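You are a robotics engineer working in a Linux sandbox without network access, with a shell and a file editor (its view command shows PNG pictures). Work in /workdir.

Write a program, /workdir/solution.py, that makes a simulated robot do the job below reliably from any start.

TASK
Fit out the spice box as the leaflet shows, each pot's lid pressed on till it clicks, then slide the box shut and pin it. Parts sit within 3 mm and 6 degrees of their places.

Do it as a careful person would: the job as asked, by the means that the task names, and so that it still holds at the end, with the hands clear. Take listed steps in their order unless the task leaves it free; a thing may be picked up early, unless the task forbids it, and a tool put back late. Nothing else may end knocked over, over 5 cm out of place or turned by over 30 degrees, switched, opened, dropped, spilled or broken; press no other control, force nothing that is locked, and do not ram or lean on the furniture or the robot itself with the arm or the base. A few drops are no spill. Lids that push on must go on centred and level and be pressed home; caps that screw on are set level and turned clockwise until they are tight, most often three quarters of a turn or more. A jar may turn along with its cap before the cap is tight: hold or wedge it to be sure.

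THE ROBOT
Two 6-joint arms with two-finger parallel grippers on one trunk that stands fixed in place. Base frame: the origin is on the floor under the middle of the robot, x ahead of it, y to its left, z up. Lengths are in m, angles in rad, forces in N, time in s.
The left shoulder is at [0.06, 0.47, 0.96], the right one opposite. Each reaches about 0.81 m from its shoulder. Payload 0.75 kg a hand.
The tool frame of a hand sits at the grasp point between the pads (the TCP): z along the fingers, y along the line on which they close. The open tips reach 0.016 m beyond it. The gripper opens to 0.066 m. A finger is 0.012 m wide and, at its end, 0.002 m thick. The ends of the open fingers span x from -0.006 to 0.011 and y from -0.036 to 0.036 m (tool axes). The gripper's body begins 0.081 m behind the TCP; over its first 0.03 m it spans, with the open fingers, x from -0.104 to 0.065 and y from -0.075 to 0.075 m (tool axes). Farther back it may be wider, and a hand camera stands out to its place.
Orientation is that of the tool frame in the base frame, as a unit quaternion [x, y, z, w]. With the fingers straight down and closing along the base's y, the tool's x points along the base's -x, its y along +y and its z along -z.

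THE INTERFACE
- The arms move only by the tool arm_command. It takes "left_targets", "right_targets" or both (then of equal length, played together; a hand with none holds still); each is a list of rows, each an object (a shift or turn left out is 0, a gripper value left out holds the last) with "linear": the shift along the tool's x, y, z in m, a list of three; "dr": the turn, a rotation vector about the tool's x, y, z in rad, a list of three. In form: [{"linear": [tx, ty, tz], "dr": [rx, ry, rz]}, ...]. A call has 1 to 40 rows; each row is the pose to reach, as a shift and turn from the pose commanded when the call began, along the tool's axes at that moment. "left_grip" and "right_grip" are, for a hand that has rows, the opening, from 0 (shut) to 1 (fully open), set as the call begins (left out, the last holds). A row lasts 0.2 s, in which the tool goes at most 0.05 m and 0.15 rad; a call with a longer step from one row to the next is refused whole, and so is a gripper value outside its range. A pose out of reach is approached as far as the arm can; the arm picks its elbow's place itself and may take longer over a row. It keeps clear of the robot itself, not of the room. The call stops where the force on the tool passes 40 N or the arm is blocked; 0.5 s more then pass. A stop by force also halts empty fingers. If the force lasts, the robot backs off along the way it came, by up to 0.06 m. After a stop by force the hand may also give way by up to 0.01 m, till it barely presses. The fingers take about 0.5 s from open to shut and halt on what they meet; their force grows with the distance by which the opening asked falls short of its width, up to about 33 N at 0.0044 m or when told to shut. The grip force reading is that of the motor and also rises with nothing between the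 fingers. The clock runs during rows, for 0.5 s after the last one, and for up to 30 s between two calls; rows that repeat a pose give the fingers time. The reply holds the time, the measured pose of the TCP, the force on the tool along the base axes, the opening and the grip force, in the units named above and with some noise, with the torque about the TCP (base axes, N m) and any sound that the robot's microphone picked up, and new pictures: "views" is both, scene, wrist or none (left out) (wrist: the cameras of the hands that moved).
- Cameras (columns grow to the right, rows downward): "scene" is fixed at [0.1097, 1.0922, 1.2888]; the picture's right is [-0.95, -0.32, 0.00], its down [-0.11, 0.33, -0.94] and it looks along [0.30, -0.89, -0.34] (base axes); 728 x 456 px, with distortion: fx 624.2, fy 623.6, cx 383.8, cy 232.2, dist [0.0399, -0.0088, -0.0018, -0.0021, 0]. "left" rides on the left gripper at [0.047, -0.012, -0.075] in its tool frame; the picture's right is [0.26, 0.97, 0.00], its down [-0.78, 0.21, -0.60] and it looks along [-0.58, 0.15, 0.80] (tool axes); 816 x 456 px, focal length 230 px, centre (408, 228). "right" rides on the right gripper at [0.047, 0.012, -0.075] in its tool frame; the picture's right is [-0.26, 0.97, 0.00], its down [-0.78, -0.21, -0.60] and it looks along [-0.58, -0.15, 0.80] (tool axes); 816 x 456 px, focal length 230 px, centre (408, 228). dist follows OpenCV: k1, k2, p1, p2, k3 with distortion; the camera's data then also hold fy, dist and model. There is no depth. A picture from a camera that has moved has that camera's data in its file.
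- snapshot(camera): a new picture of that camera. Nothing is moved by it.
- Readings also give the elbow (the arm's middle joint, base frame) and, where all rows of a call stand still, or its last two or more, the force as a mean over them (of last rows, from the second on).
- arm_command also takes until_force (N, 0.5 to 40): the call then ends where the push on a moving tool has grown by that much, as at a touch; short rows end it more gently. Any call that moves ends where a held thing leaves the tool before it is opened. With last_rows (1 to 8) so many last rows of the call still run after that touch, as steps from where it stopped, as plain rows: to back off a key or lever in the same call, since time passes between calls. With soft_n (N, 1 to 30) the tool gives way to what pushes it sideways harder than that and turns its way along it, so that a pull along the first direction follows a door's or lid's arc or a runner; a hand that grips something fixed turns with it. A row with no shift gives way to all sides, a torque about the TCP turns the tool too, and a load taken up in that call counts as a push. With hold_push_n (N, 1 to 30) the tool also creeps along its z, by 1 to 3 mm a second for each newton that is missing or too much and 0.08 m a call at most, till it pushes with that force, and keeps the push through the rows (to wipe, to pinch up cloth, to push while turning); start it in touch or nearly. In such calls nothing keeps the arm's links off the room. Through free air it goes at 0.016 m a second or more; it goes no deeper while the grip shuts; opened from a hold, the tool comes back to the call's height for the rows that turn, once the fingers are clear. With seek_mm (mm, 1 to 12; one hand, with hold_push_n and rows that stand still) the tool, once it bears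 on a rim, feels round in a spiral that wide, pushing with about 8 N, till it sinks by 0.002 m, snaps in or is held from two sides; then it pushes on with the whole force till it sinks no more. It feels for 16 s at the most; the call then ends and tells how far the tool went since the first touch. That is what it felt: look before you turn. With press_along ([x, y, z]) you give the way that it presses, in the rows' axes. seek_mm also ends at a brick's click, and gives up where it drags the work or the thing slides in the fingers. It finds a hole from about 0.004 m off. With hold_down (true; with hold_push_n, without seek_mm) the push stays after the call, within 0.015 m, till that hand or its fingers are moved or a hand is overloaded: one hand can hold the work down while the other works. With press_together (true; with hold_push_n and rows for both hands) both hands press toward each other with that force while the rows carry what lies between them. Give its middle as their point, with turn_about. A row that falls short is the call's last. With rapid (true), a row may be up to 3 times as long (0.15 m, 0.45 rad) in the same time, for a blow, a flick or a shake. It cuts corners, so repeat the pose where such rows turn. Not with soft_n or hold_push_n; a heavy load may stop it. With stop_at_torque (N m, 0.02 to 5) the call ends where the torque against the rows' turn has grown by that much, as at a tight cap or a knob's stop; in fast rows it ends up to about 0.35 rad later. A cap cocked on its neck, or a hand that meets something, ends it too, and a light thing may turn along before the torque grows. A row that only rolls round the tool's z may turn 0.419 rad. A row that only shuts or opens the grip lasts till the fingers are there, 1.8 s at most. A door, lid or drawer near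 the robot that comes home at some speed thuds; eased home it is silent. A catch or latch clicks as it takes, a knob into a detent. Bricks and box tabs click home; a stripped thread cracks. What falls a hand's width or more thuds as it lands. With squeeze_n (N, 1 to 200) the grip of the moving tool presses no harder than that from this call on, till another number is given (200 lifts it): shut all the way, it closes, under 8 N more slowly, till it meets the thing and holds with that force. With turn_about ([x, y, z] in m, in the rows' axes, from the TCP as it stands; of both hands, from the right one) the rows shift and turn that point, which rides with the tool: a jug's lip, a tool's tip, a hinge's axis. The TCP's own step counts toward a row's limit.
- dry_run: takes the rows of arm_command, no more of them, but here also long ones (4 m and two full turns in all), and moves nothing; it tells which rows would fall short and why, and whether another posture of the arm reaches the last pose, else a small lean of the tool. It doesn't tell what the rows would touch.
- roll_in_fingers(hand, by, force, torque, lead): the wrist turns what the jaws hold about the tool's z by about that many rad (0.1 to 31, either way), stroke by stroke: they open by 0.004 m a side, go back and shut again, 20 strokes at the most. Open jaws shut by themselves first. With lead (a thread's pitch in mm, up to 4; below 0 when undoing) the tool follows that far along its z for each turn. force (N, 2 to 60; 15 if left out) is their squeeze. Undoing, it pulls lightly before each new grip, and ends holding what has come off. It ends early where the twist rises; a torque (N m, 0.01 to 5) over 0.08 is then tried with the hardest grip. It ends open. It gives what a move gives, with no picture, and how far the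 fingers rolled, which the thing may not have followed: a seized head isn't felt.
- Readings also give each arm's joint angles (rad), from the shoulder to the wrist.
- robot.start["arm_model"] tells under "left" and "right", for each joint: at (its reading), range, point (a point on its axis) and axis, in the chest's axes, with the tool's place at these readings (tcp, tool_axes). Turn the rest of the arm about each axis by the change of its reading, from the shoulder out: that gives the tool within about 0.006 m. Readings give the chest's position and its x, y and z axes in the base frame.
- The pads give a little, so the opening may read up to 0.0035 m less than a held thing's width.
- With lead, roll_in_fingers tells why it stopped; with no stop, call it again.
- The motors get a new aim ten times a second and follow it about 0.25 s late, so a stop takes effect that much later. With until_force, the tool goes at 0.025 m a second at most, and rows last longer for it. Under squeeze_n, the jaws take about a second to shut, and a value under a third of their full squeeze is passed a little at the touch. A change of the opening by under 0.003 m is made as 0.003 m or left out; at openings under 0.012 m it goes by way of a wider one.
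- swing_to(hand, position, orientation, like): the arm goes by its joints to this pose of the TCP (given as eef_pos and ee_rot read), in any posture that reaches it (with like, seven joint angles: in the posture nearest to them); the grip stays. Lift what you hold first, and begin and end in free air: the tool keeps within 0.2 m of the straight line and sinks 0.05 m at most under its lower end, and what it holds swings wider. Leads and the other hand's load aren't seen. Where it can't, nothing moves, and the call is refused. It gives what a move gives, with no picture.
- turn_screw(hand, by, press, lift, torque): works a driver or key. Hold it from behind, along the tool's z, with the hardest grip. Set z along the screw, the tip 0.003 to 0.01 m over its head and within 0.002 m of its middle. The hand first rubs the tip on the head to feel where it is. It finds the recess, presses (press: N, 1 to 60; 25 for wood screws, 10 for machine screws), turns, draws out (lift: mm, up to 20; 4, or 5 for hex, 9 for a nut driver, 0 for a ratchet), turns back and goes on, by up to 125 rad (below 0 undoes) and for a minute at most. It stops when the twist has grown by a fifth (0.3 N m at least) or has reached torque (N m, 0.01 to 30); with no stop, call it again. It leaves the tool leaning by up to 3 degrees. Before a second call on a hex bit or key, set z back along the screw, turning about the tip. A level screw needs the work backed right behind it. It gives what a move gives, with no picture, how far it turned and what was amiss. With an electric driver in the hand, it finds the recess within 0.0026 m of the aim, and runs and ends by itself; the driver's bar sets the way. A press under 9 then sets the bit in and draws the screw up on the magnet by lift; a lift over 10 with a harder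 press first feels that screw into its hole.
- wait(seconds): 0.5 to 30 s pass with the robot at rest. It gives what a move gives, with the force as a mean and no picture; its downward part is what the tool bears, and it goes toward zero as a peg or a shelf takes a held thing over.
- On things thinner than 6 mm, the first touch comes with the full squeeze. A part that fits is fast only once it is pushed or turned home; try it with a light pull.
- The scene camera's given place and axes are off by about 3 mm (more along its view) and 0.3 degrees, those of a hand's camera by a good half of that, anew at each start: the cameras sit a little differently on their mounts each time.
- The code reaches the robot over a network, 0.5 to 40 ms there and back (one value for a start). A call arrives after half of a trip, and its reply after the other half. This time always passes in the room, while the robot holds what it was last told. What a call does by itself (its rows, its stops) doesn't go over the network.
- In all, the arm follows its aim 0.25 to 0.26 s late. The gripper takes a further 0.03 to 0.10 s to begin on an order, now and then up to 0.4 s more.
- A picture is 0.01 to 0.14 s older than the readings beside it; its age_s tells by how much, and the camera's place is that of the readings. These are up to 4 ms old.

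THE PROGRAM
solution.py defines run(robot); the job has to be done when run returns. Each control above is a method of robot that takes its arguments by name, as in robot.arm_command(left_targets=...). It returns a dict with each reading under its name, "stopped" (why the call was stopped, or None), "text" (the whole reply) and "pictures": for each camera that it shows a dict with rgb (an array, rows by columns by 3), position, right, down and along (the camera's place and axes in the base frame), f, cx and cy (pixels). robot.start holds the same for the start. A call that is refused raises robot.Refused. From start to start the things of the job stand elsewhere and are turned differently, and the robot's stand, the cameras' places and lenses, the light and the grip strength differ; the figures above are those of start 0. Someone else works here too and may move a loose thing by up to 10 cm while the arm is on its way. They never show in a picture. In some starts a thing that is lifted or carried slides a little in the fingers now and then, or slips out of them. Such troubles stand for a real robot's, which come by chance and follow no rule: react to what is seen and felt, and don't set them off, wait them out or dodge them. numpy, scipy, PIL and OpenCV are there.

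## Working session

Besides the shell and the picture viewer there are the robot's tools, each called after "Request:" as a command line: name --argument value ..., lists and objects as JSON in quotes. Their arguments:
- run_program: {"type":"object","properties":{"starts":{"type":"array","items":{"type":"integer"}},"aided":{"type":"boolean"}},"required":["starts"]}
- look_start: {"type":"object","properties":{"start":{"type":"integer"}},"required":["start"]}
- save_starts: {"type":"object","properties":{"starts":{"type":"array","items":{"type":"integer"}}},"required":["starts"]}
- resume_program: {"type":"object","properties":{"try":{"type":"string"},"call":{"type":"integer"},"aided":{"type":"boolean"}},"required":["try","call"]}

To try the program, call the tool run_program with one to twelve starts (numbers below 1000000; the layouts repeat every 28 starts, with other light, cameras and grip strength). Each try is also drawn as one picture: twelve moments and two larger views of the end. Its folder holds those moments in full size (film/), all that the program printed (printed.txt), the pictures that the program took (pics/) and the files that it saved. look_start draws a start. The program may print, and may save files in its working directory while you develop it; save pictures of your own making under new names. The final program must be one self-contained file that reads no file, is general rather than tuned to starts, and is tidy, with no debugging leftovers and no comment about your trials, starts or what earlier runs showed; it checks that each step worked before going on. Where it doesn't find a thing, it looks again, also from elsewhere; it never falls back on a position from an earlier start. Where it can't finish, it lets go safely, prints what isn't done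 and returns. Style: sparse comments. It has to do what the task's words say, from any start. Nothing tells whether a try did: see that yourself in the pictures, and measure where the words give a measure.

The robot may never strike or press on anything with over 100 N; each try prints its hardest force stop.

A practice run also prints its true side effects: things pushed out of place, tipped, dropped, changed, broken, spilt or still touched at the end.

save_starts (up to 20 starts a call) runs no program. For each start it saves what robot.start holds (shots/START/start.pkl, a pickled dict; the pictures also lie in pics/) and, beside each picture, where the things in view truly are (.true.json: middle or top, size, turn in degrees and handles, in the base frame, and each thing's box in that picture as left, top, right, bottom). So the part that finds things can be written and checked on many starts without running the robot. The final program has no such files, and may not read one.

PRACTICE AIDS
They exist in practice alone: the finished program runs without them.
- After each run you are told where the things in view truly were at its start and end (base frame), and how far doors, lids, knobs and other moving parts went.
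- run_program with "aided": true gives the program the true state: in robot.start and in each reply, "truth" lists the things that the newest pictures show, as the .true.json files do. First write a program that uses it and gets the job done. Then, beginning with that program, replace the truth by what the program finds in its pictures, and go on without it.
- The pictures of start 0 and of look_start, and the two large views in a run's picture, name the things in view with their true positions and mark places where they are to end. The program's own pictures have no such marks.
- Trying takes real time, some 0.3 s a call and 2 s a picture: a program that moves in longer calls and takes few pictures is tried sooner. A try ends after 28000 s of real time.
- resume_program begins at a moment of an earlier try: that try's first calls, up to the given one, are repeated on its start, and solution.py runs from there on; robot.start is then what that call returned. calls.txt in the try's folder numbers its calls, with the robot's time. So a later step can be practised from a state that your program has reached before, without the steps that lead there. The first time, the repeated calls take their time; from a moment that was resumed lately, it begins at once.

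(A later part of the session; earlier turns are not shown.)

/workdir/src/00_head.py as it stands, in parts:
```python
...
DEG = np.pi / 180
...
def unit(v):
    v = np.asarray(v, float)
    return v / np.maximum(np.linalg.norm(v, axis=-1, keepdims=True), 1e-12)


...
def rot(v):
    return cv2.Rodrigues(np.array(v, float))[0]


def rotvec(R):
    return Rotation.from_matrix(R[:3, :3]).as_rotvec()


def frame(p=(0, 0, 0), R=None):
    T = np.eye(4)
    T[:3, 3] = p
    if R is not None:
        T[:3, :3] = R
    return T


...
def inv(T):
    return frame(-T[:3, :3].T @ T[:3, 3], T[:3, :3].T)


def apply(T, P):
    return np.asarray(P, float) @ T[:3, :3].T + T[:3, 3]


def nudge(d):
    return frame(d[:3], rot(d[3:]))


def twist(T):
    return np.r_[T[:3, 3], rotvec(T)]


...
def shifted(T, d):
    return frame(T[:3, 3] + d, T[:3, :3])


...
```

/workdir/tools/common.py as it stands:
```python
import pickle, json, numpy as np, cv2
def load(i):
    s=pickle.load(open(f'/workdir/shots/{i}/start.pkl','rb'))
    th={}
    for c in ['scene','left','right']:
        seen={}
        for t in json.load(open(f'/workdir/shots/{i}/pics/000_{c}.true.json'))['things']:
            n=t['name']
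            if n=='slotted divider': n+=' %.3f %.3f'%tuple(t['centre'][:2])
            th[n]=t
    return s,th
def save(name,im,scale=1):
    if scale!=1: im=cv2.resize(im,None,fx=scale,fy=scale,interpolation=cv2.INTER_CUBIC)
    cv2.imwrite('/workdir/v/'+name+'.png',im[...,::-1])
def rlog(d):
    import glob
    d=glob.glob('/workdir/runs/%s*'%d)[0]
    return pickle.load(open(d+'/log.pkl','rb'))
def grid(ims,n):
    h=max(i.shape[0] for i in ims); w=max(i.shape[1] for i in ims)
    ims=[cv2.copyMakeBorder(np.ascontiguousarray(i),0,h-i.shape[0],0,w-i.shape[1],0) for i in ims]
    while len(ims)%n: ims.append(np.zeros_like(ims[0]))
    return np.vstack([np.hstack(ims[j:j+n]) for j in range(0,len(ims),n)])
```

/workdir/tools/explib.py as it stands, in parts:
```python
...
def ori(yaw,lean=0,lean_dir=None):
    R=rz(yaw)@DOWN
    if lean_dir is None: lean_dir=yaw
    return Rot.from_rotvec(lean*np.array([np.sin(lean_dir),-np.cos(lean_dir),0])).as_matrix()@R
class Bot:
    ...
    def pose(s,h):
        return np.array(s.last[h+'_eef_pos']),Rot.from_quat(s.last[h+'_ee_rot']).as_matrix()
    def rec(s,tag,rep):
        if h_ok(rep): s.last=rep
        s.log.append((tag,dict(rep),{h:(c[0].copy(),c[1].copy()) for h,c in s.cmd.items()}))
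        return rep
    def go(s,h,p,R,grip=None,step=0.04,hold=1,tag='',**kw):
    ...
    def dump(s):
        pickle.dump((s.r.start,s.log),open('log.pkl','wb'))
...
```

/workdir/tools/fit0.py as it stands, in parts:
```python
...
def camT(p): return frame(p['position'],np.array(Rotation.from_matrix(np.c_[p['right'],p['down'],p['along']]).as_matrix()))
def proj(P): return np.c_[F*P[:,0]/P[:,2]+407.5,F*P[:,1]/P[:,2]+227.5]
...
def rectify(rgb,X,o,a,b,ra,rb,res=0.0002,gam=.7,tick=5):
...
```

View /workdir/v/a.png

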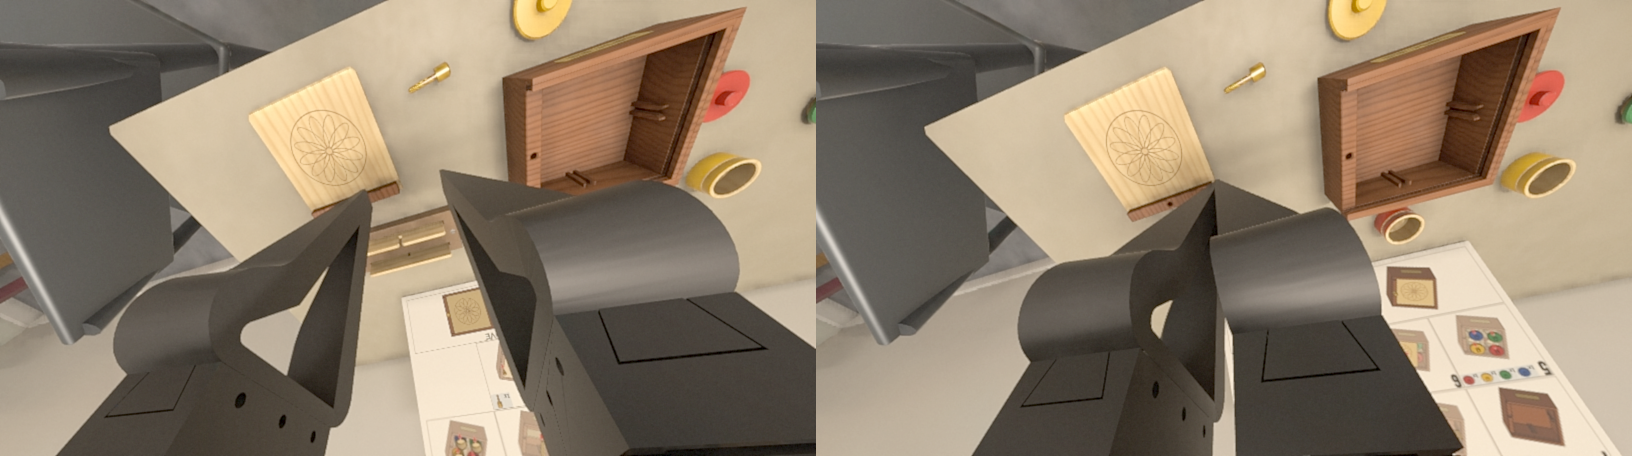

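View /workdir/v/b.png

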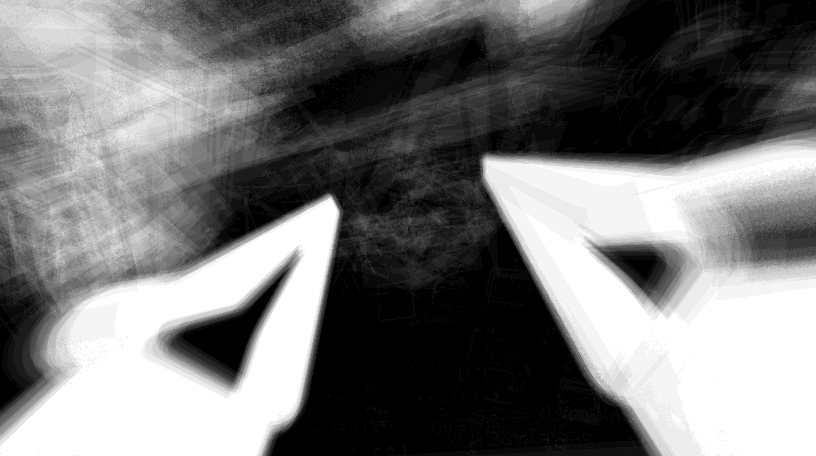

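```bash
cd /workdir; cat > t.py <<'E'
exec(open('tools/fit0.py').read())
np.set_printoptions(suppress=True,linewidth=160)
def fk(m,q):
    T=frame(m['tcp'],np.array(m['tool_axes']).T)
    for i in range(6,-1,-1):
        R=rot(np.array(m['axis'][i])*(q[i]-m['at'][i])); p=np.array(m['point'][i])
        T=frame(p-R@p,R)@T
    return T
for run in('004','005'):
  st,L=rlog(run)
  for t,r,c in [('s',st,0)]+L[::1]:
    for h,p in r.get('pictures',{}).items():
        if h=='scene' or (run=='004' and t not in('s','box')) or t=='fing': continue
        Tt=frame(r[h+'_eef_pos'],Rotation.from_quat(r[h+'_ee_rot']).as_matrix())
        K=frame(st['chest position'])@fk(st['arm_model'][h],r[h+'_joint angles'])
        a=twist(inv(Tt)@camT(p)); e=twist(inv(Tt)@K)
        print(h[0],t,np.round(a[:3]*1000,1),np.round(a[3:],4),'fk',np.round(e[:3]*1000,1),np.round(e[3:]/DEG,2))
E
time python3 t.py
```

```text
r s [ 46.6  11.9 -76.9] [-0.4474 -0.5802  1.7597] fk [ 0.  -0.1  0.2] [-0.    0.06  0.01]
l s [ 47.4 -11.5 -75.3] [-0.5429 -0.4174  1.2638] fk [-0.2 -0.2 -0.5] [ 0.03 -0.08 -0.04]
r box [ 46.5  12.2 -77. ] [-0.4471 -0.5804  1.7602] fk [ 0.  -0.3 -0.3] [-0.06  0.05  0.07]
r box [ 47.4  11.9 -77.1] [-0.448  -0.5822  1.7597] fk [ 0.   0.2 -0.9] [ 0.   -0.1   0.06]
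r box [ 47.3  12.2 -77.1] [-0.4483 -0.5814  1.7592] fk [-0.2  0.1 -0.2] [ 0.08  0.02 -0.04]
r box [ 46.6  12.3 -77. ] [-0.446  -0.5804  1.7603] fk [ 0.5 -0.3 -0.1] [-0.09  0.07 -0.01]
r box [ 46.9  13.3 -76.9] [-0.4485 -0.5845  1.7585] fk [ 0.2 -0.5  0.1] [ 0.05 -0.12 -0.06]
r box [ 46.4  12.9 -76.8] [-0.4473 -0.5812  1.7587] fk [-0.3  0.3 -0.7] [-0.15  0.12 -0.02]
r box [ 46.6  12.1 -76.8] [-0.4475 -0.582   1.7576] fk [-0.2  0.  -0.7] [-0.03 -0.07 -0.04]
r box [ 47.6  12.  -76.9] [-0.4486 -0.5822  1.7598] fk [ 0.2 -0.3 -1. ] [ 0.14 -0.04 -0.  ]
r s [ 47.5  13.3 -77.3] [-0.4482 -0.5818  1.7586] fk [-0.1  0.2 -0.1] [-0.07 -0.1  -0.02]
l s [ 47.5 -13.9 -75.1] [-0.5434 -0.4182  1.2637] fk [-0.4 -0.1 -0.1] [ 0.02 -0.1  -0.04]
r end [ 45.5  13.  -76.3] [-0.4473 -0.5821  1.7591] fk [ 0.3 -0.1 -0.6] [0.15 0.05 0.02]
r end [ 45.8  13.  -76.3] [-0.4484 -0.5801  1.7591] fk [-0.   0.4  0.3] [-0.04  0.01  0.01]
r end [ 45.7  12.5 -76.2] [-0.4495 -0.5822  1.7587] fk [0.4 0.7 0.8] [-0.12 -0.   -0.01]
r end [ 46.4  12.7 -77. ] [-0.4478 -0.5819  1.7596] fk [0.6 0.2 0.8] [0.01 0.07 0.05]
r box [ 46.5  12.9 -77. ] [-0.4478 -0.5826  1.7583] fk [-0.   0.1 -0. ] [ 0.09 -0.06  0.06]
r box [ 47.2  13.3 -77.3] [-0.4466 -0.5809  1.7585] fk [0.1 0.  0.1] [ 0.08  0.1  -0.06]
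r rib [ 46.8  13.4 -77. ] [-0.4461 -0.5828  1.7585] fk [-0.3 -0.2  0.3] [0.05 0.01 0.11]
r rib [ 46.1  12.5 -77.4] [-0.4486 -0.5804  1.7599] fk [0.2 0.1 0.2] [-0.08  0.03  0.06]
r rib [ 47.5  12.4 -76.9] [-0.4489 -0.584   1.7585] fk [-0.  -0.   0.6] [ 0.05 -0.09  0.02]
r pin [ 46.2  12.7 -77.1] [-0.4475 -0.5806  1.7588] fk [0.3 0.6 0.2] [-0.06  0.1  -0.  ]
r slid [ 47.8  13.3 -76.9] [-0.4481 -0.5833  1.7576] fk [-0.1  0.   0.1] [ 0.09 -0.12 -0.05]
r slid [ 46.5  13.1 -77.2] [-0.4475 -0.5816  1.7584] fk [0.4 0.2 0.5] [ 0.01  0.05 -0.05]
r slid [ 46.1  13.2 -77. ] [-0.4467 -0.5795  1.7598] fk [-0.3 -0.  -0.2] [ 0.05  0.04 -0.03]
r slid [ 46.3  13.2 -76.5] [-0.4481 -0.5791  1.7601] fk [0.5 0.3 0.3] [-0.08  0.13 -0.05]
r rack [ 46.3  12.9 -76.9] [-0.4473 -0.5812  1.76  ] fk [ 0.4 -0.2  0.1] [-0.04  0.1   0.07]
r rack [ 46.7  12.8 -77.1] [-0.4473 -0.5826  1.7593] fk [0.3 0.2 0.4] [-0.01 -0.03  0.1 ]
r rack [ 47.3  13.2 -76.9] [-0.4459 -0.5821  1.7595] fk [-0.3 -0.4 -0.1] [ 0.05 -0.04  0.07]
l pot [ 47.6 -14.2 -75.4] [-0.545  -0.4168  1.2637] fk [0.4 0.1 0.3] [-0.15  0.03 -0.04]
l pot [ 47.4 -13.8 -75. ] [-0.5427 -0.4181  1.264 ] fk [ 0.  -0.2 -0.1] [ 0.05 -0.03  0.01]
l plid [ 46.7 -13.7 -74.8] [-0.5442 -0.417   1.2628] fk [ 0.5 -0.5  0.4] [0.   0.09 0.06]
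l plid [ 46.3 -13.8 -75.1] [-0.5426 -0.4187  1.264 ] fk [-0.3 -0.2 -0.1] [ 0.04 -0.07  0.02]
real	0m0.317s
user	0m0.448s
sys	0m0.060s
```

```bash
cd /workdir; cat >> tools/explib.py <<'E'
def fk(m,q):
    R=np.array(m['tool_axes']).T; R=Rot.from_matrix(R).as_matrix(); p=np.array(m['tcp'])
    for i in (6,5,4,3,1,0):
        a=np.array(m['axis'][i]); Q=Rot.from_rotvec(a/np.linalg.norm(a)*(q[i]-m['at'][i])).as_matrix(); c=np.array(m['point'][i])
        p=c+Q@(p-c); R=Q@R
    return p+[0,0,0.96],R
def swing(b,h,p,R,tag='swing'):
    rep=b.r.swing_to(hand=h,position=list(p),orientation=list(Rot.from_matrix(R).as_quat()))
    b.cmd[h]=(np.array(p,float),R); b.rec(tag,rep); q,Q=b.pose(h)
    print(tag,h,'err',np.round((q-p)*1000,1),np.round(np.degrees(Rot.from_matrix(Q@R.T).as_rotvec()),1),'t',rep['clock'])
    return rep
E
cat > exp.py <<'E'
import io,contextlib
def run(robot):
  b=Bot(robot)
  T=robot.start['truth']
  g=lambda n:np.array([t for t in T if t['name']==n][0]['centre'])
  swing(b,'left',[0.42,0.3,0.92],ori(0,0.1)); swing(b,'right',[0.45,-0.38,0.92],ori(0,0.1))
  with contextlib.redirect_stdout(io.StringIO()):
    for gr in (1,0.7,0.4):
        b.go('left',[0.42,0.3,0.92],ori(-0.0,0.6),grip=gr,hold=4,views='wrist',tag='fing')
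        b.go('right',[0.45,-0.38,0.92],ori(-0.6,0.6),grip=gr,hold=4,views='wrist',tag='fing')
    b.go('right',[0.45,-0.3,0.92],ori(0,0),grip=1)
    c=g('spice box'); rng=np.random.default_rng(int(c[0]*1000))
    for k in range(16):
        yaw=rng.uniform(-1.6,2.4); lean=rng.choice([0,0,0.25,-.2])
        b.go('right',[c[0]+rng.uniform(-.03,.02),c[1]+rng.uniform(-.03,.02),rng.uniform(.86,.9)],ori(yaw,lean),views='wrist',tag='box',hold=2)
    m=robot.start['arm_model']['right']; q0=np.array(b.last['right_joint angles']); 
    p,R=b.cmd['right']; p0,R0=fk(m,q0)
    for k in list(range(1,9))+list(range(7,-9,-1))+list(range(-7,3)):
        p1,R1=fk(m,q0+k*0.003*np.array([1,-1,0,1,2,2,2]))
        b.go('right',p+p1-p0,R1@R0.T@R,hold=0,tag='st%d'%k,views='wrist' if k%4==0 else 'none')
  b.dump()
E
cat tools/explib.py exp.py > solution.py
```

```text
(no output)
```

Request:
run_program --starts '[0,4,8,9]' --aided true

```text
start 0: the program ran to its end; ended at 94 s after 59 calls; force stops 0; side effects: none; picture: runs/006_start0/film.png
truly, at the start (base frame, m): spice box middle [0.467, -0.235, 0.774], turned 3.0 degrees; slotted divider middle [0.585, -0.35, 0.765], turned -90.0 degrees; slotted divider middle [0.625, -0.35, 0.765], turned -90.0 degrees; red spice pot middle [0.462, -0.081, 0.756], turned 21.0 degrees; yellow spice pot middle [0.508, 0.197, 0.756], turned -118.0 degrees; green spice pot middle [0.701, 0.268, 0.756], turned 33.0 degrees; blue spice pot middle [0.574, -0.082, 0.756], turned -138.0 degrees; sliding lid middle [0.459, -0.459, 0.749], turned -163.0 degrees; locking pin middle [0.647, -0.118, 0.747], turned 153.0 degrees; red pot lid middle [0.393, 0.209, 0.751], turned -176.0 degrees; yellow pot lid middle [0.555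, 0.111, 0.751], turned 56.0 degrees; green pot lid middle [0.437, 0.112, 0.751], turned 103.0 degrees; blue pot lid middle [0.456, 0.022, 0.751], turned -163.0 degrees
truly, at the end (base frame, m): spice box middle [0.467, -0.235, 0.774], turned 3.0 degrees; slotted divider middle [0.585, -0.35, 0.765], turned -90.0 degrees; slotted divider middle [0.625, -0.35, 0.765], turned -90.0 degrees; red spice pot middle [0.462, -0.081, 0.756], turned 21.0 degrees; yellow spice pot middle [0.508, 0.197, 0.756], turned -118.0 degrees; green spice pot middle [0.701, 0.268, 0.756], turned 33.0 degrees; blue spice pot middle [0.574, -0.082, 0.756], turned -138.0 degrees; sliding lid middle [0.459, -0.459, 0.749], turned -163.0 degrees; locking pin middle [0.647, -0.118, 0.747], turned 153.0 degrees; red pot lid middle [0.393, 0.209, 0.751], turned -176.0 degrees; yellow pot lid middle [0.555, 0.111, 0.751], turned 56.0 degrees; green pot lid middle [0.437, 0.112, 0.751], turned 103.0 degrees; blue pot lid middle [0.456, 0.022, 0.751], turned -163.0 degrees; leaflet middle [0.818, -0.095, 0.873], turned -93.0 degrees
swing left err [ -1.7   0.  -10.3] [0.6 1.5 0. ] t 1.5
swing right err [-0.9  1.3 -2.3] [ 0.   0.6 -0.2] t 2.9

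start 4: the program ran to its end; ended at 77 s after 59 calls; force stops 0; side effects: none; picture: runs/006_start4/film.png
truly, at the start (base frame, m): spice box middle [0.408, -0.114, 0.774], turned -89.0 degrees; slotted divider middle [0.535, -0.35, 0.765], turned -90.0 degrees; slotted divider middle [0.575, -0.35, 0.765], turned -90.0 degrees; red spice pot middle [0.397, -0.313, 0.756], turned 172.0 degrees; yellow spice pot middle [0.528, 0.05, 0.756], turned -149.0 degrees; green spice pot middle [0.563, -0.038, 0.756], turned 162.0 degrees; blue spice pot middle [0.367, 0.041, 0.756], turned 110.0 degrees; sliding lid middle [0.429, -0.47, 0.749], turned 97.0 degrees; locking pin middle [0.506, -0.251, 0.747], turned 107.0 degrees; red pot lid middle [0.39, 0.305, 0.751], turned -164.0 degrees; yellow pot lid middle [0.555, 0.222, 0.751], turned 4.0 degrees; green pot lid middle [0.471, 0.184, 0.751], turned -59.0 degrees; blue pot lid middle [0.365, 0.165, 0.751], turned -162.0 degrees
truly, at the end (base frame, m): spice box middle [0.385, -0.111, 0.774], turned -87.0 degrees; slotted divider middle [0.535, -0.35, 0.765], turned -90.0 degrees; slotted divider middle [0.575, -0.35, 0.765], turned -90.0 degrees; red spice pot middle [0.397, -0.313, 0.756], turned 172.0 degrees; yellow spice pot middle [0.528, 0.05, 0.756], turned -149.0 degrees; green spice pot middle [0.563, -0.038, 0.756], turned 162.0 degrees; blue spice pot middle [0.367, 0.041, 0.756], turned 110.0 degrees; sliding lid middle [0.429, -0.47, 0.749], turned 97.0 degrees; locking pin middle [0.506, -0.251, 0.747], turned 107.0 degrees; red pot lid middle [0.39, 0.305, 0.751], turned -164.0 degrees; yellow pot lid middle [0.555, 0.222, 0.751], turned 4.0 degrees; green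 pot lid middle [0.471, 0.184, 0.751], turned -59.0 degrees; blue pot lid middle [0.365, 0.165, 0.751], turned -162.0 degrees; leaflet middle [0.757, -0.059, 0.873], turned -89.0 degrees
swing left err [ -2.3  -1.2 -10.3] [0.7 1.6 0.3] t 1.6
swing right err [ -2.3   0.3 -10. ] [-0.4  1.6 -0.4] t 3.1

start 8: the program ran to its end; ended at 93 s after 59 calls; force stops 0; side effects: none; picture: runs/006_start8/film.png
truly, at the start (base frame, m): spice box middle [0.443, -0.126, 0.774], turned 152.0 degrees; slotted divider middle [0.535, -0.35, 0.765], turned -90.0 degrees; slotted divider middle [0.575, -0.35, 0.765], turned -90.0 degrees; red spice pot middle [0.387, 0.287, 0.756], turned 175.0 degrees; yellow spice pot middle [0.611, 0.106, 0.756], turned 112.0 degrees; green spice pot middle [0.482, 0.16, 0.756], turned 17.0 degrees; blue spice pot middle [0.37, 0.042, 0.756], turned -81.0 degrees; sliding lid middle [0.423, -0.33, 0.749], turned 81.0 degrees; locking pin middle [0.508, -0.528, 0.747], turned 83.0 degrees; red pot lid middle [0.596, 0.269, 0.751], turned -63.0 degrees; yellow pot lid middle [0.475, 0.037, 0.751], turned 1.0 degrees; green pot lid middle [0.604, -0.209, 0.751], turned -136.0 degrees; blue pot lid middle [0.509, 0.291, 0.751], turned 36.0 degrees
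truly, at the end (base frame, m): spice box middle [0.443, -0.126, 0.774], turned 152.0 degrees; slotted divider middle [0.535, -0.35, 0.765], turned -90.0 degrees; slotted divider middle [0.575, -0.35, 0.765], turned -90.0 degrees; red spice pot middle [0.387, 0.287, 0.756], turned 175.0 degrees; yellow spice pot middle [0.611, 0.106, 0.756], turned 112.0 degrees; green spice pot middle [0.482, 0.16, 0.756], turned 17.0 degrees; blue spice pot middle [0.37, 0.042, 0.756], turned -81.0 degrees; sliding lid middle [0.423, -0.33, 0.749], turned 81.0 degrees; locking pin middle [0.508, -0.528, 0.747], turned 83.0 degrees; red pot lid middle [0.596, 0.269, 0.751], turned -63.0 degrees; yellow pot lid middle [0.475, 0.037, 0.751], turned 1.0 degrees; green pot lid middle [0.604, -0.209, 0.751], turned -136.0 degrees; blue pot lid middle [0.509, 0.291, 0.751], turned 36.0 degrees; leaflet middle [0.764, -0.115, 0.873], turned -88.0 degrees
swing left err [-0.2  1.7 -1.8] [0.3 0.8 0.1] t 1.3
swing right err [ -2.    0.9 -10.5] [-0.4  1.7 -0.3] t 3.3

start 9: the program ran to its end; ended at 90 s after 59 calls; force stops 0; side effects: none; picture: runs/006_start9/film.png
truly, at the start (base frame, m): spice box middle [0.457, -0.225, 0.774], turned 103.0 degrees; slotted divider middle [0.585, -0.35, 0.765], turned -90.0 degrees; slotted divider middle [0.625, -0.35, 0.765], turned -90.0 degrees; red spice pot middle [0.46, 0.032, 0.756], turned 39.0 degrees; yellow spice pot middle [0.73, 0.17, 0.756], turned 107.0 degrees; green spice pot middle [0.573, 0.027, 0.756], turned -109.0 degrees; blue spice pot middle [0.431, -0.058, 0.756], turned -113.0 degrees; sliding lid middle [0.464, -0.468, 0.749], turned -68.0 degrees; locking pin middle [0.633, -0.248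, 0.747], turned -52.0 degrees; red pot lid middle [0.485, 0.287, 0.751], turned -152.0 degrees; yellow pot lid middle [0.631, -0.089, 0.751], turned 38.0 degrees; green pot lid middle [0.564, 0.108, 0.751], turned -13.0 degrees; blue pot lid middle [0.432, 0.198, 0.751], turned -96.0 degrees
truly, at the end (base frame, m): spice box middle [0.457, -0.225, 0.774], turned 103.0 degrees; slotted divider middle [0.585, -0.35, 0.765], turned -90.0 degrees; slotted divider middle [0.625, -0.35, 0.765], turned -90.0 degrees; red spice pot middle [0.46, 0.032, 0.756], turned 39.0 degrees; yellow spice pot middle [0.73, 0.17, 0.756], turned 107.0 degrees; green spice pot middle [0.573, 0.027, 0.756], turned -109.0 degrees; blue spice pot middle [0.431, -0.058, 0.756], turned -113.0 degrees; sliding lid middle [0.464, -0.468, 0.749], turned -68.0 degrees; locking pin middle [0.633, -0.248, 0.747], turned -52.0 degrees; red pot lid middle [0.485, 0.287, 0.751], turned -152.0 degrees; yellow pot lid middle [0.631, -0.089, 0.751], turned 38.0 degrees; green pot lid middle [0.564, 0.108, 0.751], turned -13.0 degrees; blue pot lid middle [0.432, 0.198, 0.751], turned -96.0 degrees; leaflet middle [0.811, -0.123, 0.873], turned -94.0 degrees
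swing left err [ -2.7  -0.1 -10.7] [0.7 1.7 0.3] t 1.4
swing right err [ -1.6   0.1 -10.9] [-0.3  1.8 -0.1] t 2.7
```

```bash
cd /workdir; cat >> tools/fit0.py <<'E'
np.set_printoptions(suppress=True,linewidth=170)
JI=[0,1,3,4,5,6]
def fk(m,q):
    T=frame(m['tcp'],Rotation.from_matrix(np.array(m['tool_axes']).T).as_matrix())
    for i in JI[::-1]:
        R=rot(unit(m['axis'][i])*(q[i]-m['at'][i])); p=np.array(m['point'][i])
        T=frame(p-R@p,R)@T
    return shifted(T,(0,0,.96))
def jacq(m,q):
    T=fk(m,q); J=[]
    for i in JI:
        d=np.array(q,float); d[i]+=1e-6; A=fk(m,d); J.append(np.r_[A[:3,3]-T[:3,3],rotvec(A@inv(T))]/1e-6)
    return np.array(J).T
def ik(m,T,q):
    q=np.array(q,float)
    for _ in range(8):
        A=fk(m,q); q[JI]+=np.linalg.solve(jacq(m,q),np.r_[T[:3,3]-A[:3,3],rotvec(T@inv(A))])
    return q
def toolT(r,h): return frame(r[h+'_eef_pos'],Rotation.from_quat(r[h+'_ee_rot']).as_matrix())
E
cat > t.py <<'E'
exec(open('tools/fit0.py').read())
for run in ('006_start0','006_start8'):
  st,L=rlog(run); m=st['arm_model']['right']
  for t,r,c in L:
    if t=='box' and run[-1]=='8' or t[:2]=='st' and run[-1]=='0':
        q=np.array(r['right_joint angles']); qc=ik(m,frame(*c['right']),q)
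        print(t,np.round(q[JI]*1000),np.round((q-qc)[JI]*1000),np.round((toolT(r,'right')[:3,3]-c['right'][0])*1000,1),r['right_force'])
st,L=rlog('006_start4')
for t,r,c in L[:26]:
    print(t,[x['centre'] for x in r.get('truth',[]) if x['name']=='spice box'],r['right_eef_pos'],[l for l in r['text'].split('\n') if 'reach' in l or 'sound' in l or 'heard' in l])
E
time python3 t.py
```

```text
st1 [ 567.  618. 1267.  -66. 1475. -353.] [-6. 13. 11. -0.  0. -9.] [-2.1 -5.1 -8.7] [-8.9, -6.9, -0.8]
st2 [ 569.  618. 1267.  -61. 1482. -342.] [-7. 16.  8. -1.  1. -4.] [-1.3 -4.7 -9.2] [-4.1, -5.0, -0.2]
st3 [ 574.  618. 1267.  -58. 1487. -339.] [-5. 19.  5. -4.  0. -7.] [-0.7 -3.9 -9.8] [0.3, -0.3, -0.6]
st4 [ 576.  618. 1267.  -52. 1492. -332.] [-6. 22.  2. -4. -1. -6.] [  0.3  -4.4 -10.7] [2.7, 0.2, -0.5]
st5 [ 579.  618. 1267.  -47. 1496. -328.] [-6. 25. -1. -5. -3. -8.] [  1.4  -3.3 -11.7] [7.6, 4.6, 0.5]
st6 [ 583.  618. 1269.  -42. 1503. -318.] [-5. 28. -2. -6. -2. -4.] [  1.4  -3.7 -12.6] [11.2, 5.9, -1.2]
st7 [ 585.  618. 1272.  -38. 1510. -316.] [-6. 31. -1. -8. -2. -9.] [  1.1  -4.4 -13.6] [11.2, 7.0, -1.6]
st8 [ 585.  618. 1274.  -24. 1515. -309.] [-9. 34. -2.  1. -3. -8.] [  1.2  -4.2 -14.8] [9.8, 5.7, -1.1]
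st7 [ 586.  618. 1274.  -33. 1513. -307.] [-5. 31.  1. -3.  1.  0.] [ -0.7  -4.  -13.9] [9.6, 5.9, -1.8]
st6 [ 586.  616. 1274.  -33. 1508. -309.] [-2. 26.  3.  3.  3.  5.] [ -2.8  -2.4 -13.4] [8.0, 5.7, -1.0]
st5 [ 586.  616. 1274.  -35. 1504. -314.] [ 1. 23.  6.  7.  5.  6.] [ -5.2  -1.3 -12.6] [-0.8, -0.2, -2.1]
st4 [ 586.  616. 1274.  -47. 1496. -316.] [ 4. 20.  9.  1.  3. 10.] [ -5.3  -1.2 -11.8] [-1.1, 0.1, -0.5]
st3 [ 585.  616. 1274.  -49. 1492. -325.] [ 6. 17. 12.  5.  5.  7.] [ -6.6   0.1 -10.9] [-7.2, -5.0, -1.5]
st2 [ 583.  616. 1269.  -59. 1485. -333.] [ 7. 14. 10.  1.  4.  5.] [-5.6 -0.1 -9.1] [-3.2, -1.1, -0.1]
st1 [ 579.  616. 1269.  -66. 1473. -337.] [ 6. 11. 13. -0. -2.  7.] [-5.   0.  -8.7] [-1.3, -0.5, 1.1]
st0 [ 572.  616. 1269.  -66. 1466. -344.] [ 2.  8. 15.  5. -3.  7.] [-5.2 -0.5 -8. ] [-2.7, -1.0, 0.8]
st-1 [ 572.  620. 1269.  -77. 1463. -349.] [ 5.  9. 18.  0.  1.  8.] [-6.3 -0.8 -8.3] [-10.8, -6.3, -0.5]
st-2 [ 567.  623. 1265.  -79. 1449. -363.] [ 3.  9. 17.  4. -7.  0.] [-5.  -0.1 -9. ] [-3.8, -1.8, -0.3]
st-3 [ 564.  623. 1265.  -84. 1449. -367.] [ 3.  6. 20.  5. -1.  2.] [-6.  -0.8 -8.2] [-9.7, -5.6, 0.6]
st-4 [ 560.  630. 1255.  -91. 1449. -375.] [ 2. 10. 13.  4.  5.  0.] [-5.5 -1.2 -7.9] [-12.6, -5.9, -0.5]
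st-5 [ 560.  630. 1253.  -99. 1440. -375.] [ 6.  7. 14.  2.  2.  7.] [-5.9 -0.6 -7.8] [-9.6, -5.6, 0.8]
st-6 [ 559.  639. 1244. -106. 1440. -384.] [ 8. 13.  8.  0.  8.  4.] [-5.9  0.4 -8.4] [-11.0, -6.0, -0.2]
st-7 [ 555.  642. 1241. -112. 1428. -387.] [ 7. 13.  7.  0.  2.  7.] [-4.6  0.7 -8. ] [-2.4, -1.5, 2.0]
st-8 [ 553.  642. 1241. -117. 1421. -396.] [ 8. 10. 10.  1.  1.  4.] [-5.1  1.2 -7.3] [-3.7, -1.7, 1.5]
st-7 [ 553.  642. 1241. -113. 1421. -396.] [ 5. 13.  7. -1. -5. -2.] [-2.2  0.3 -8.5] [4.2, 2.9, 2.1]
st-6 [ 553.  642. 1241. -106. 1433. -396.] [ 2. 16.  5.  0.  1. -8.] [-2.4 -1.2 -8.7] [-2.0, -0.4, 0.0]
st-5 [ 553.  642. 1241. -103. 1435. -394.] [ -1.  19.   2.  -2.  -3. -12.] [-0.5 -1.8 -9.8] [7.1, 3.7, 1.7]
st-4 [ 553.  642. 1243.  -98. 1442. -380.] [-5. 22.  1. -3. -2. -5.] [  0.5  -3.  -10.7] [8.1, 4.6, -0.4]
st-3 [ 553.  642. 1243.  -93. 1449. -372.] [-8. 25. -2. -4. -1. -3.] [  1.2  -4.  -11.5] [7.0, 2.7, -0.5]
st-2 [ 557.  642. 1243.  -86. 1457. -370.] [-7. 28. -5. -3.  1. -7.] [  1.   -3.5 -12. ] [6.5, 3.0, -0.2]
st-1 [ 560.  642. 1244.  -79. 1464. -360.] [-7. 31. -7. -2.  2. -3.] [  0.9  -3.2 -12.9] [9.3, 5.0, 0.1]
st0 [ 565.  641. 1248.  -75. 1475. -358.] [-5. 33. -6. -4.  6. -7.] [ -0.3  -3.4 -13.9] [8.8, 5.0, -0.9]
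st1 [ 569.  641. 1251.  -70. 1478. -347.] [-4. 36. -5. -4.  3. -3.] [  0.   -3.8 -15.5] [12.3, 7.8, -2.0]
st2 [ 571.  637. 1253.  -61. 1484. -346.] [-5. 35. -6. -1.  3. -8.] [  0.1  -3.7 -14.9] [11.8, 8.0, -2.6]
box [ 670.  637. 1304.  197. 1152. 1930.] [-3. 10. 20. -2.  1. -7.] [ -4.4  -5.  -10.7] [-10.4, -8.7, 0.8]
box [ 705.  607. 1365.  110. 1063. 3056.] [  -52.   -37.   160.   111.  -230. -2119.] [  6.6  -4.4 -25.1] [8.1, 6.8, -3.2]
box [ 689.  820.  918.  103. 1489.   16.] [   40.   298.  -496.   -98.   363. -1914.] [ 27.6  28.8 -14.3] [-13.4, -11.5, -0.9]
box [  730.   667.  1311.    99.  1059. -2300.] [   -6.    -0.    91.    99.  -196. -2070.] [ -0.9  18.5 -23.4] [9.9, 10.0, -3.2]
box [  660.   737.  1175.   206.  1347. -2763.] [  -68.   206.  -312.    31.   423. -2071.] [ 10.3 -21.2 -17.7] [-12.6, -9.4, 0.8]
box [ 714.  859.  845.   89. 1518.  -31.] [   91.   301.  -515.  -117.   355. -1868.] [ 14.   47.  -12.3] [-14.9, -11.9, -1.6]
box [  695.   620.  1307.    99.  1115. -2185.] [  -55.    29.    44.    99.  -174. -2114.] [ 21.8   5.3 -25.2] [10.8, 9.3, -1.7]
box [  794.   595.  1335.   -79.   962. -2288.] [   78.  -204.   452.    -1.  -682. -1886.] [ -8.2  53.5 -20.6] [10.6, 10.5, -1.6]
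box [  590.   616.  1393.   382.   899. -1110.] [ 273776.  -35655.   -1644.  238713. -164091.  -43050.] [ 63.1  31.7 -16.5] [6.6, 4.4, 0.7]
box [  700.   695.  1159.   106.  1176. -2740.] [    1.   116.  -148.   107.   -80. -2042.] [ 24.9  47.3 -14.7] [-10.7, -8.2, 0.0]
box [  716.   672.  1269.   103.  1093. -2117.] [   -8.    32.    33.   103.  -173. -2071.] [  7.   25.1 -23.3] [11.7, 10.5, -3.0]
box [  761.   688.  1251.  -113.  1143. -1218.] [   65.   -38.   116.  -241.  -295. -1874.] [ 28.9   9.8 -15.8] [-9.8, -10.0, -0.3]
box [ 696.  691. 1141.   96. 1199. -983.] [   -5.   142.  -193.    95.   -60. -2067.] [ 33.1  48.6 -15.2] [-11.1, -9.0, -1.5]
box [  721.   691.  1161.    86.  1185. -3049.] [   23.    83.   -66.    87.  -121. -1349.] [  9.4  44.5 -22.3] [6.1, 5.0, -3.1]
box [  663.   649.  1290.   368.  1126. -1731.] [  -60.   156.  -173.   325.   187. -1567.] [-10.1  26.6 -22. ] [11.3, 10.0, -1.8]
box [  623.   693.  1173.   272.  1356. -2454.] [  -51.   253.  -374.    33.   332. -1378.] [ 30.8   6.6 -18.1] [-10.4, -6.1, -0.7]
swing [[0.408, -0.114, 0.774]] [0.3195, -0.1505, 1.0363] []
swing [[0.408, -0.114, 0.774]] [0.4477, -0.3797, 0.91] []
fing [[0.408, -0.114, 0.774]] [0.4477, -0.3797, 0.91] []
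fing [[0.408, -0.114, 0.774]] [0.4498, -0.3818, 0.9151] []
fing [[0.408, -0.114, 0.774]] [0.4495, -0.3818, 0.9149] []
fing [[0.408, -0.114, 0.774]] [0.449, -0.3821, 0.915] []
fing [[0.408, -0.114, 0.774]] [0.4489, -0.3821, 0.9148] []
fing [[0.408, -0.114, 0.774]] [0.4489, -0.3817, 0.9146] []
 [[0.408, -0.114, 0.774]] [0.4429, -0.3018, 0.9118] []
box [[0.408, -0.114, 0.774]] [0.3833, -0.1474, 0.8696] []
box [[0.408, -0.114, 0.774]] [0.4091, -0.1164, 0.888] []
box [[0.408, -0.114, 0.774]] [0.4025, -0.1226, 0.8597] []
box [[0.408, -0.114, 0.774]] [0.3996, -0.1191, 0.8846] []
box [[0.408, -0.114, 0.774]] [0.3858, -0.1096, 0.8439] []
box [[0.408, -0.114, 0.774]] [0.3941, -0.125, 0.8642] ['right hand out of reach, approached as far as the arm can: row 13 (row 13: joint 6 at its end (1 is at the shoulder); short by 0.002 m and 0.087 rad)']
box [[0.408, -0.114, 0.774]] [0.3919, -0.1328, 0.8502] []
box [[0.408, -0.114, 0.774]] [0.3946, -0.1304, 0.8498] ['right hand out of reach, approached as far as the arm can: row 1 (row 1: joint 6 at its end (1 is at the shoulder); short by 0.003 m and 0.07 rad)']
box [[0.408, -0.114, 0.774]] [0.4019, -0.1004, 0.8305] []
box [[0.408, -0.114, 0.774]] [0.4015, -0.0982, 0.8303] ['right hand out of reach, approached as far as the arm can: row 2 (row 2: joint 6 at its end (1 is at the shoulder); short by 0.002 m and 0.157 rad)']
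box [[0.408, -0.114, 0.774]] [0.399, -0.0966, 0.8306] ['right hand out of reach, approached as far as the arm can: row 1 (row 1: joint 6 at its end (1 is at the shoulder); short by 0.006 m and 0.122 rad)']
box [[0.405, -0.114, 0.774]] [0.3756, -0.1198, 0.8064] []
box [[0.4, -0.112, 0.774]] [0.3936, -0.1089, 0.8427] []
box [[0.4, -0.112, 0.774]] [0.3703, -0.0904, 0.8363] ['right hand out of reach, approached as far as the arm can: row 21 (row 21: joint 6 at its end (1 is at the shoulder); short by 0.005 m and 0.157 rad)']
box [[0.4, -0.112, 0.774]] [0.3695, -0.0898, 0.8365] ['right hand out of reach, approached as far as the arm can: row 1 (row 1: joint 6 at its end (1 is at the shoulder); short by 0.005 m and 0.122 rad)']
box [[0.4, -0.112, 0.774]] [0.3695, -0.0899, 0.8364] ['right hand out of reach, approached as far as the arm can: row 1 (row 1: joint 6 at its end (1 is at the shoulder); short by 0.001 m and 0.122 rad)']
st1 [[0.4, -0.112, 0.774]] [0.3712, -0.0902, 0.836] []
real	0m0.766s
user	0m0.896s
sys	0m0.060s
```

```bash
cd /workdir; cat > t.py <<'E'
exec(open('tools/fit0.py').read())
st,L=rlog('006_start9')
ims=[]
for t,r,c in L:
    if t=='fing' and 'right' in r['pictures']:
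        print(r['right_finger_gap']); im=((r['pictures']['right']['rgb']/255.)**.6*255).astype('u1').copy()
        im=cv2.resize(im[130:],None,fx=1.9,fy=1.9,interpolation=cv2.INTER_CUBIC)
        ims.append(im)
save('a',grid([ims[0],ims[1]],1))
E
time python3 t.py
```

```text
0.0661
0.0461
0.0261
real	0m0.353s
user	0m0.487s
sys	0m0.063s
```

View /workdir/v/a.png

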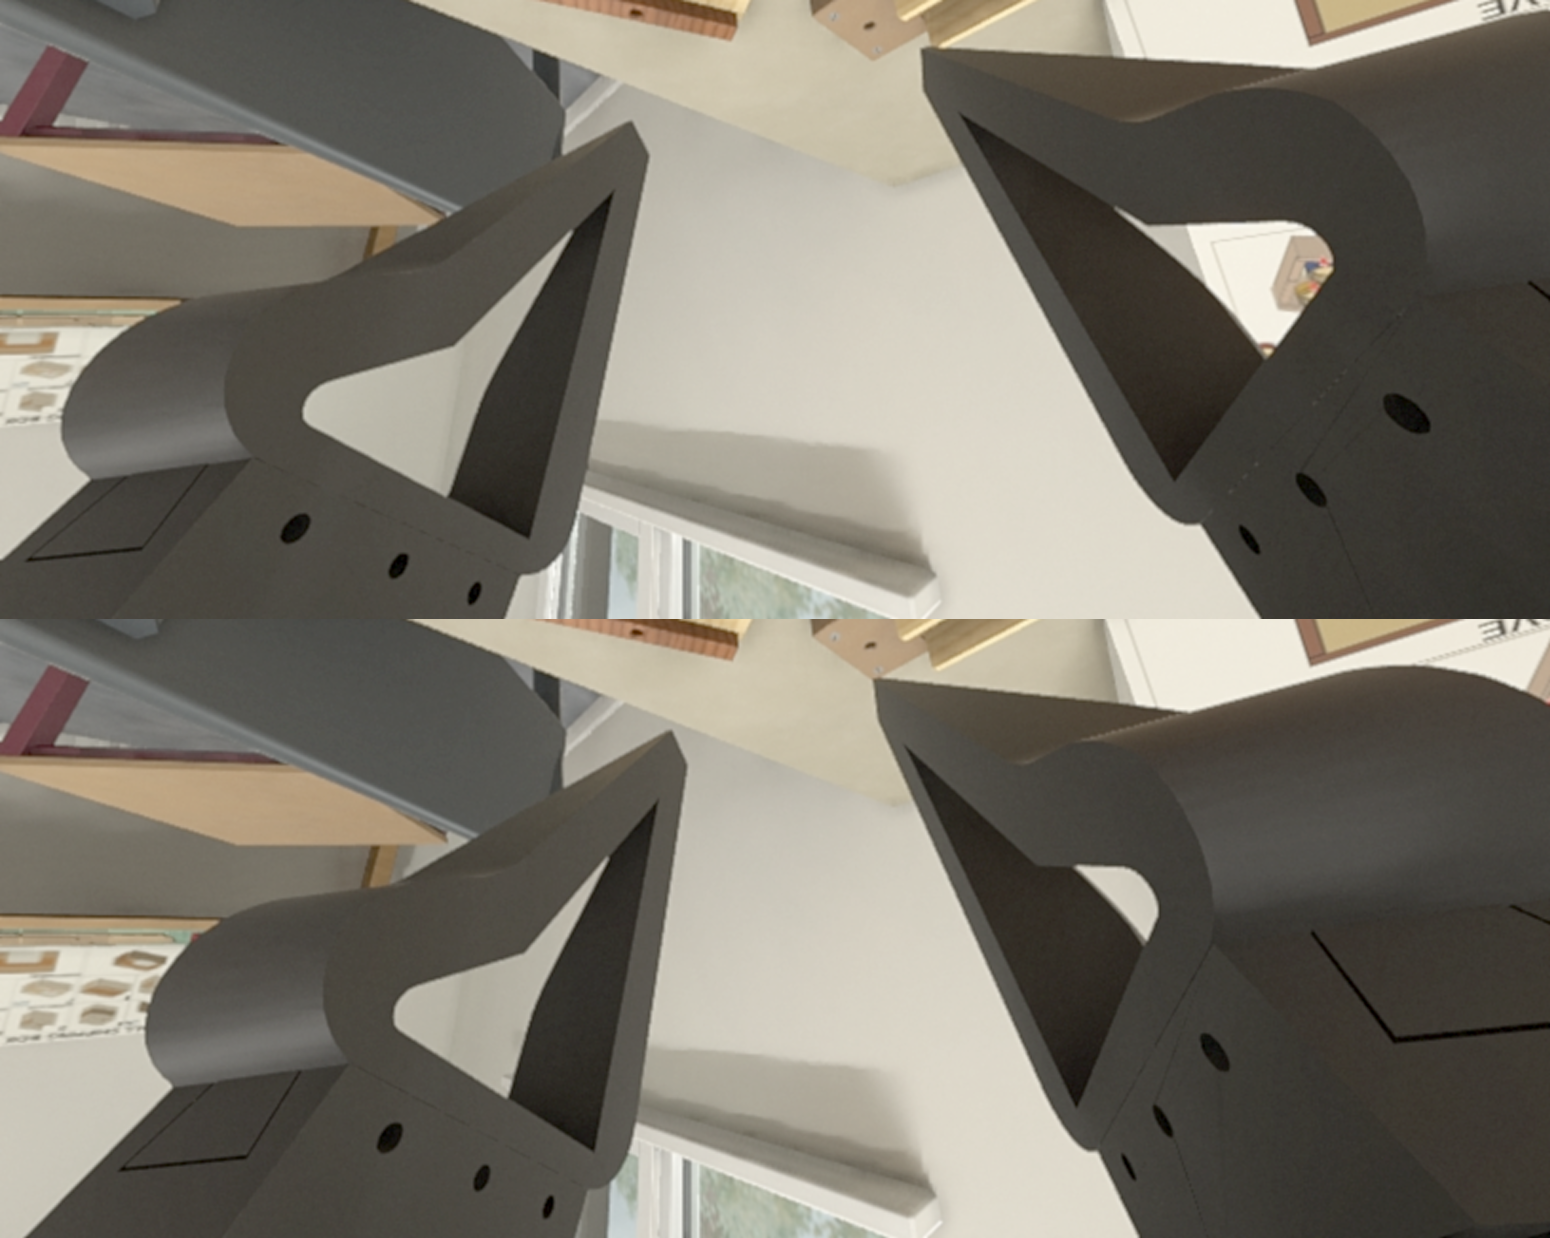

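```bash
cd /workdir; cat >> tools/fit0.py <<'E'
MOUNT={'left':nudge(np.array([0.047,-0.0125,-0.076,-0.54356,-0.41861,1.26368])),'right':nudge(np.array([0.047,0.0125,-0.076,-0.44793,-0.58223,1.75948]))}
E
cat > t.py <<'E'
exec(open('tools/fit0.py').read())
st,L=rlog('006_start9')
ims=[]; X,Y,Z=np.eye(3)
for t,r,c in L:
    if t=='fing' and 'right' in r['pictures']:
        g=r['right_finger_gap']
        for s in ((-1,1) if g>.06 else (-1,)):
            ims.append(rectify(r['pictures']['right']['rgb'],inv(MOUNT['right']),(0,s*g/2,0),X,Z,(-.04,.04),(-.075,.025),.0002,.5,10))
save('a',grid(ims,4))
E
time python3 t.py
```

```text
real	0m0.303s
user	0m0.518s
sys	0m0.051s
```

View /workdir/v/a.png

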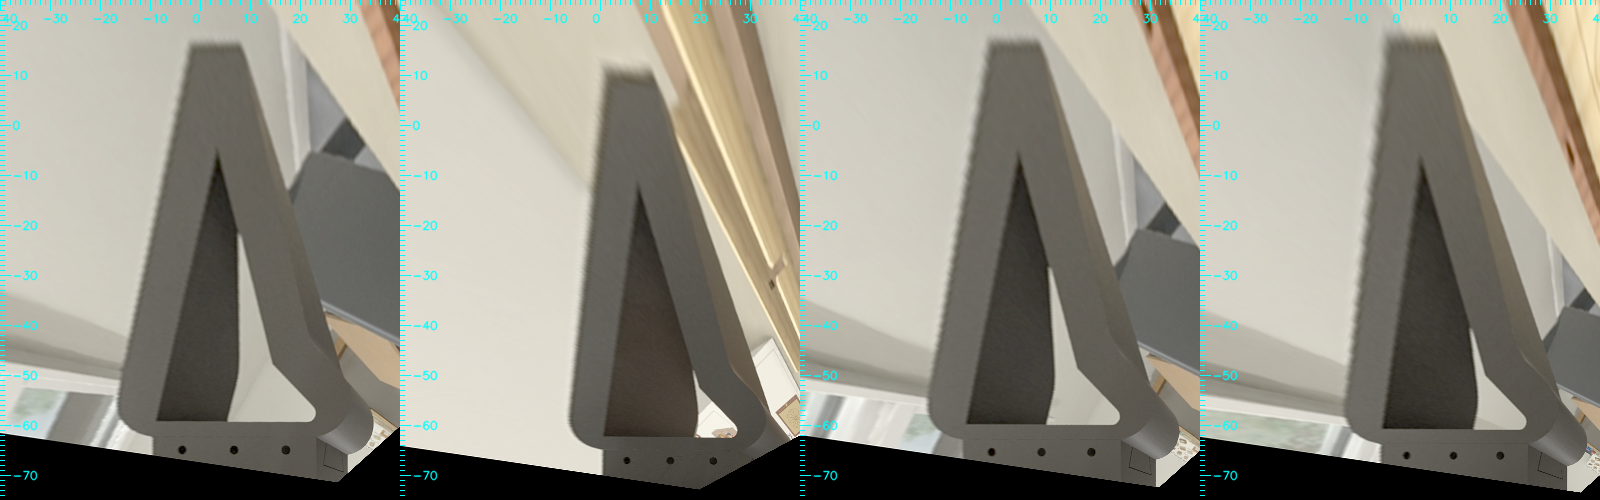

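```bash
cd /workdir; cat > t.py <<'E'
exec(open('tools/fit0.py').read())
from scipy.optimize import least_squares
O={(-1,.0661):[(648,155),(632,122),(613,190),(529,540),(455,345),(295,528),(474,593)],
(1,.0661):[(924,88),(922,48),(960,113),(1174,481),(1148,223),(1406,413),(1249,540)],
(-1,.0461):[(687,146),(671,112),(658,181),(595,533),(525,334),(389,518),(548,588)],
(1,.0461):[(879,101),(875,60),(904,123),(1076,488),(1038,247),(1214,434),(1129,548)]}
def res(x):
    P=x[6:].reshape(-1,3); M=inv(MOUNT['right']@nudge(x[:6])); r=[x[:3]/.001,x[3:6]/.003]
    for (s,g),u in O.items():
        Q=P.copy(); Q[:,1]=s*(Q[:,1]+g/2)
        r.append((proj(apply(M,Q))-((np.array(u)+.5)/1.9-.5+[0,130])).ravel())
    return np.concatenate(r)
s=least_squares(res,np.r_[np.zeros(6),np.tile([0,0,-.01],7)])
print(np.round(s.x[:6]*1000,1)); print(np.round(s.x[6:].reshape(-1,3)*1000,1)); print(np.round(s.fun,1))
E
time python3 t.py
```

```text
[-0.6  0.1  0.1 -0.7 -2.7 -0.5]
[[ -0.9   0.2  14.6]
 [  8.    0.7  16. ]
 [  2.5   2.   -3.6]
 [-16.6   7.  -56.9]
 [ 10.2   6.5 -44.1]
 [ 12.4   7.9 -63.3]
 [-11.2   7.5 -63.4]]
[-0.6  0.1  0.1 -0.2 -0.9 -0.2  0.1 -0.3 -0.1 -0.4  0.1 -0.   0.1 -0.7 -0.1  0.4 -0.1  0.3  0.   0.2  0.   0.9  0.1  0.4 -0.2 -0.3  0.2 -0.2 -0.4  1.3 -0.1  0.   0.5
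 -0.3 -0.4 -0.3 -0.  -0.3 -0.3 -0.5 -0.1 -0.1 -0.2 -0.2  0.1  0.4  0.4  0.1 -0.  -0.4  0.1  0.3  0.3  0.9 -0.1  0.8  0.2 -1.4  0.1 -0.5 -0.4 -0. ]
real	0m0.379s
user	0m0.490s
sys	0m0.064s
```

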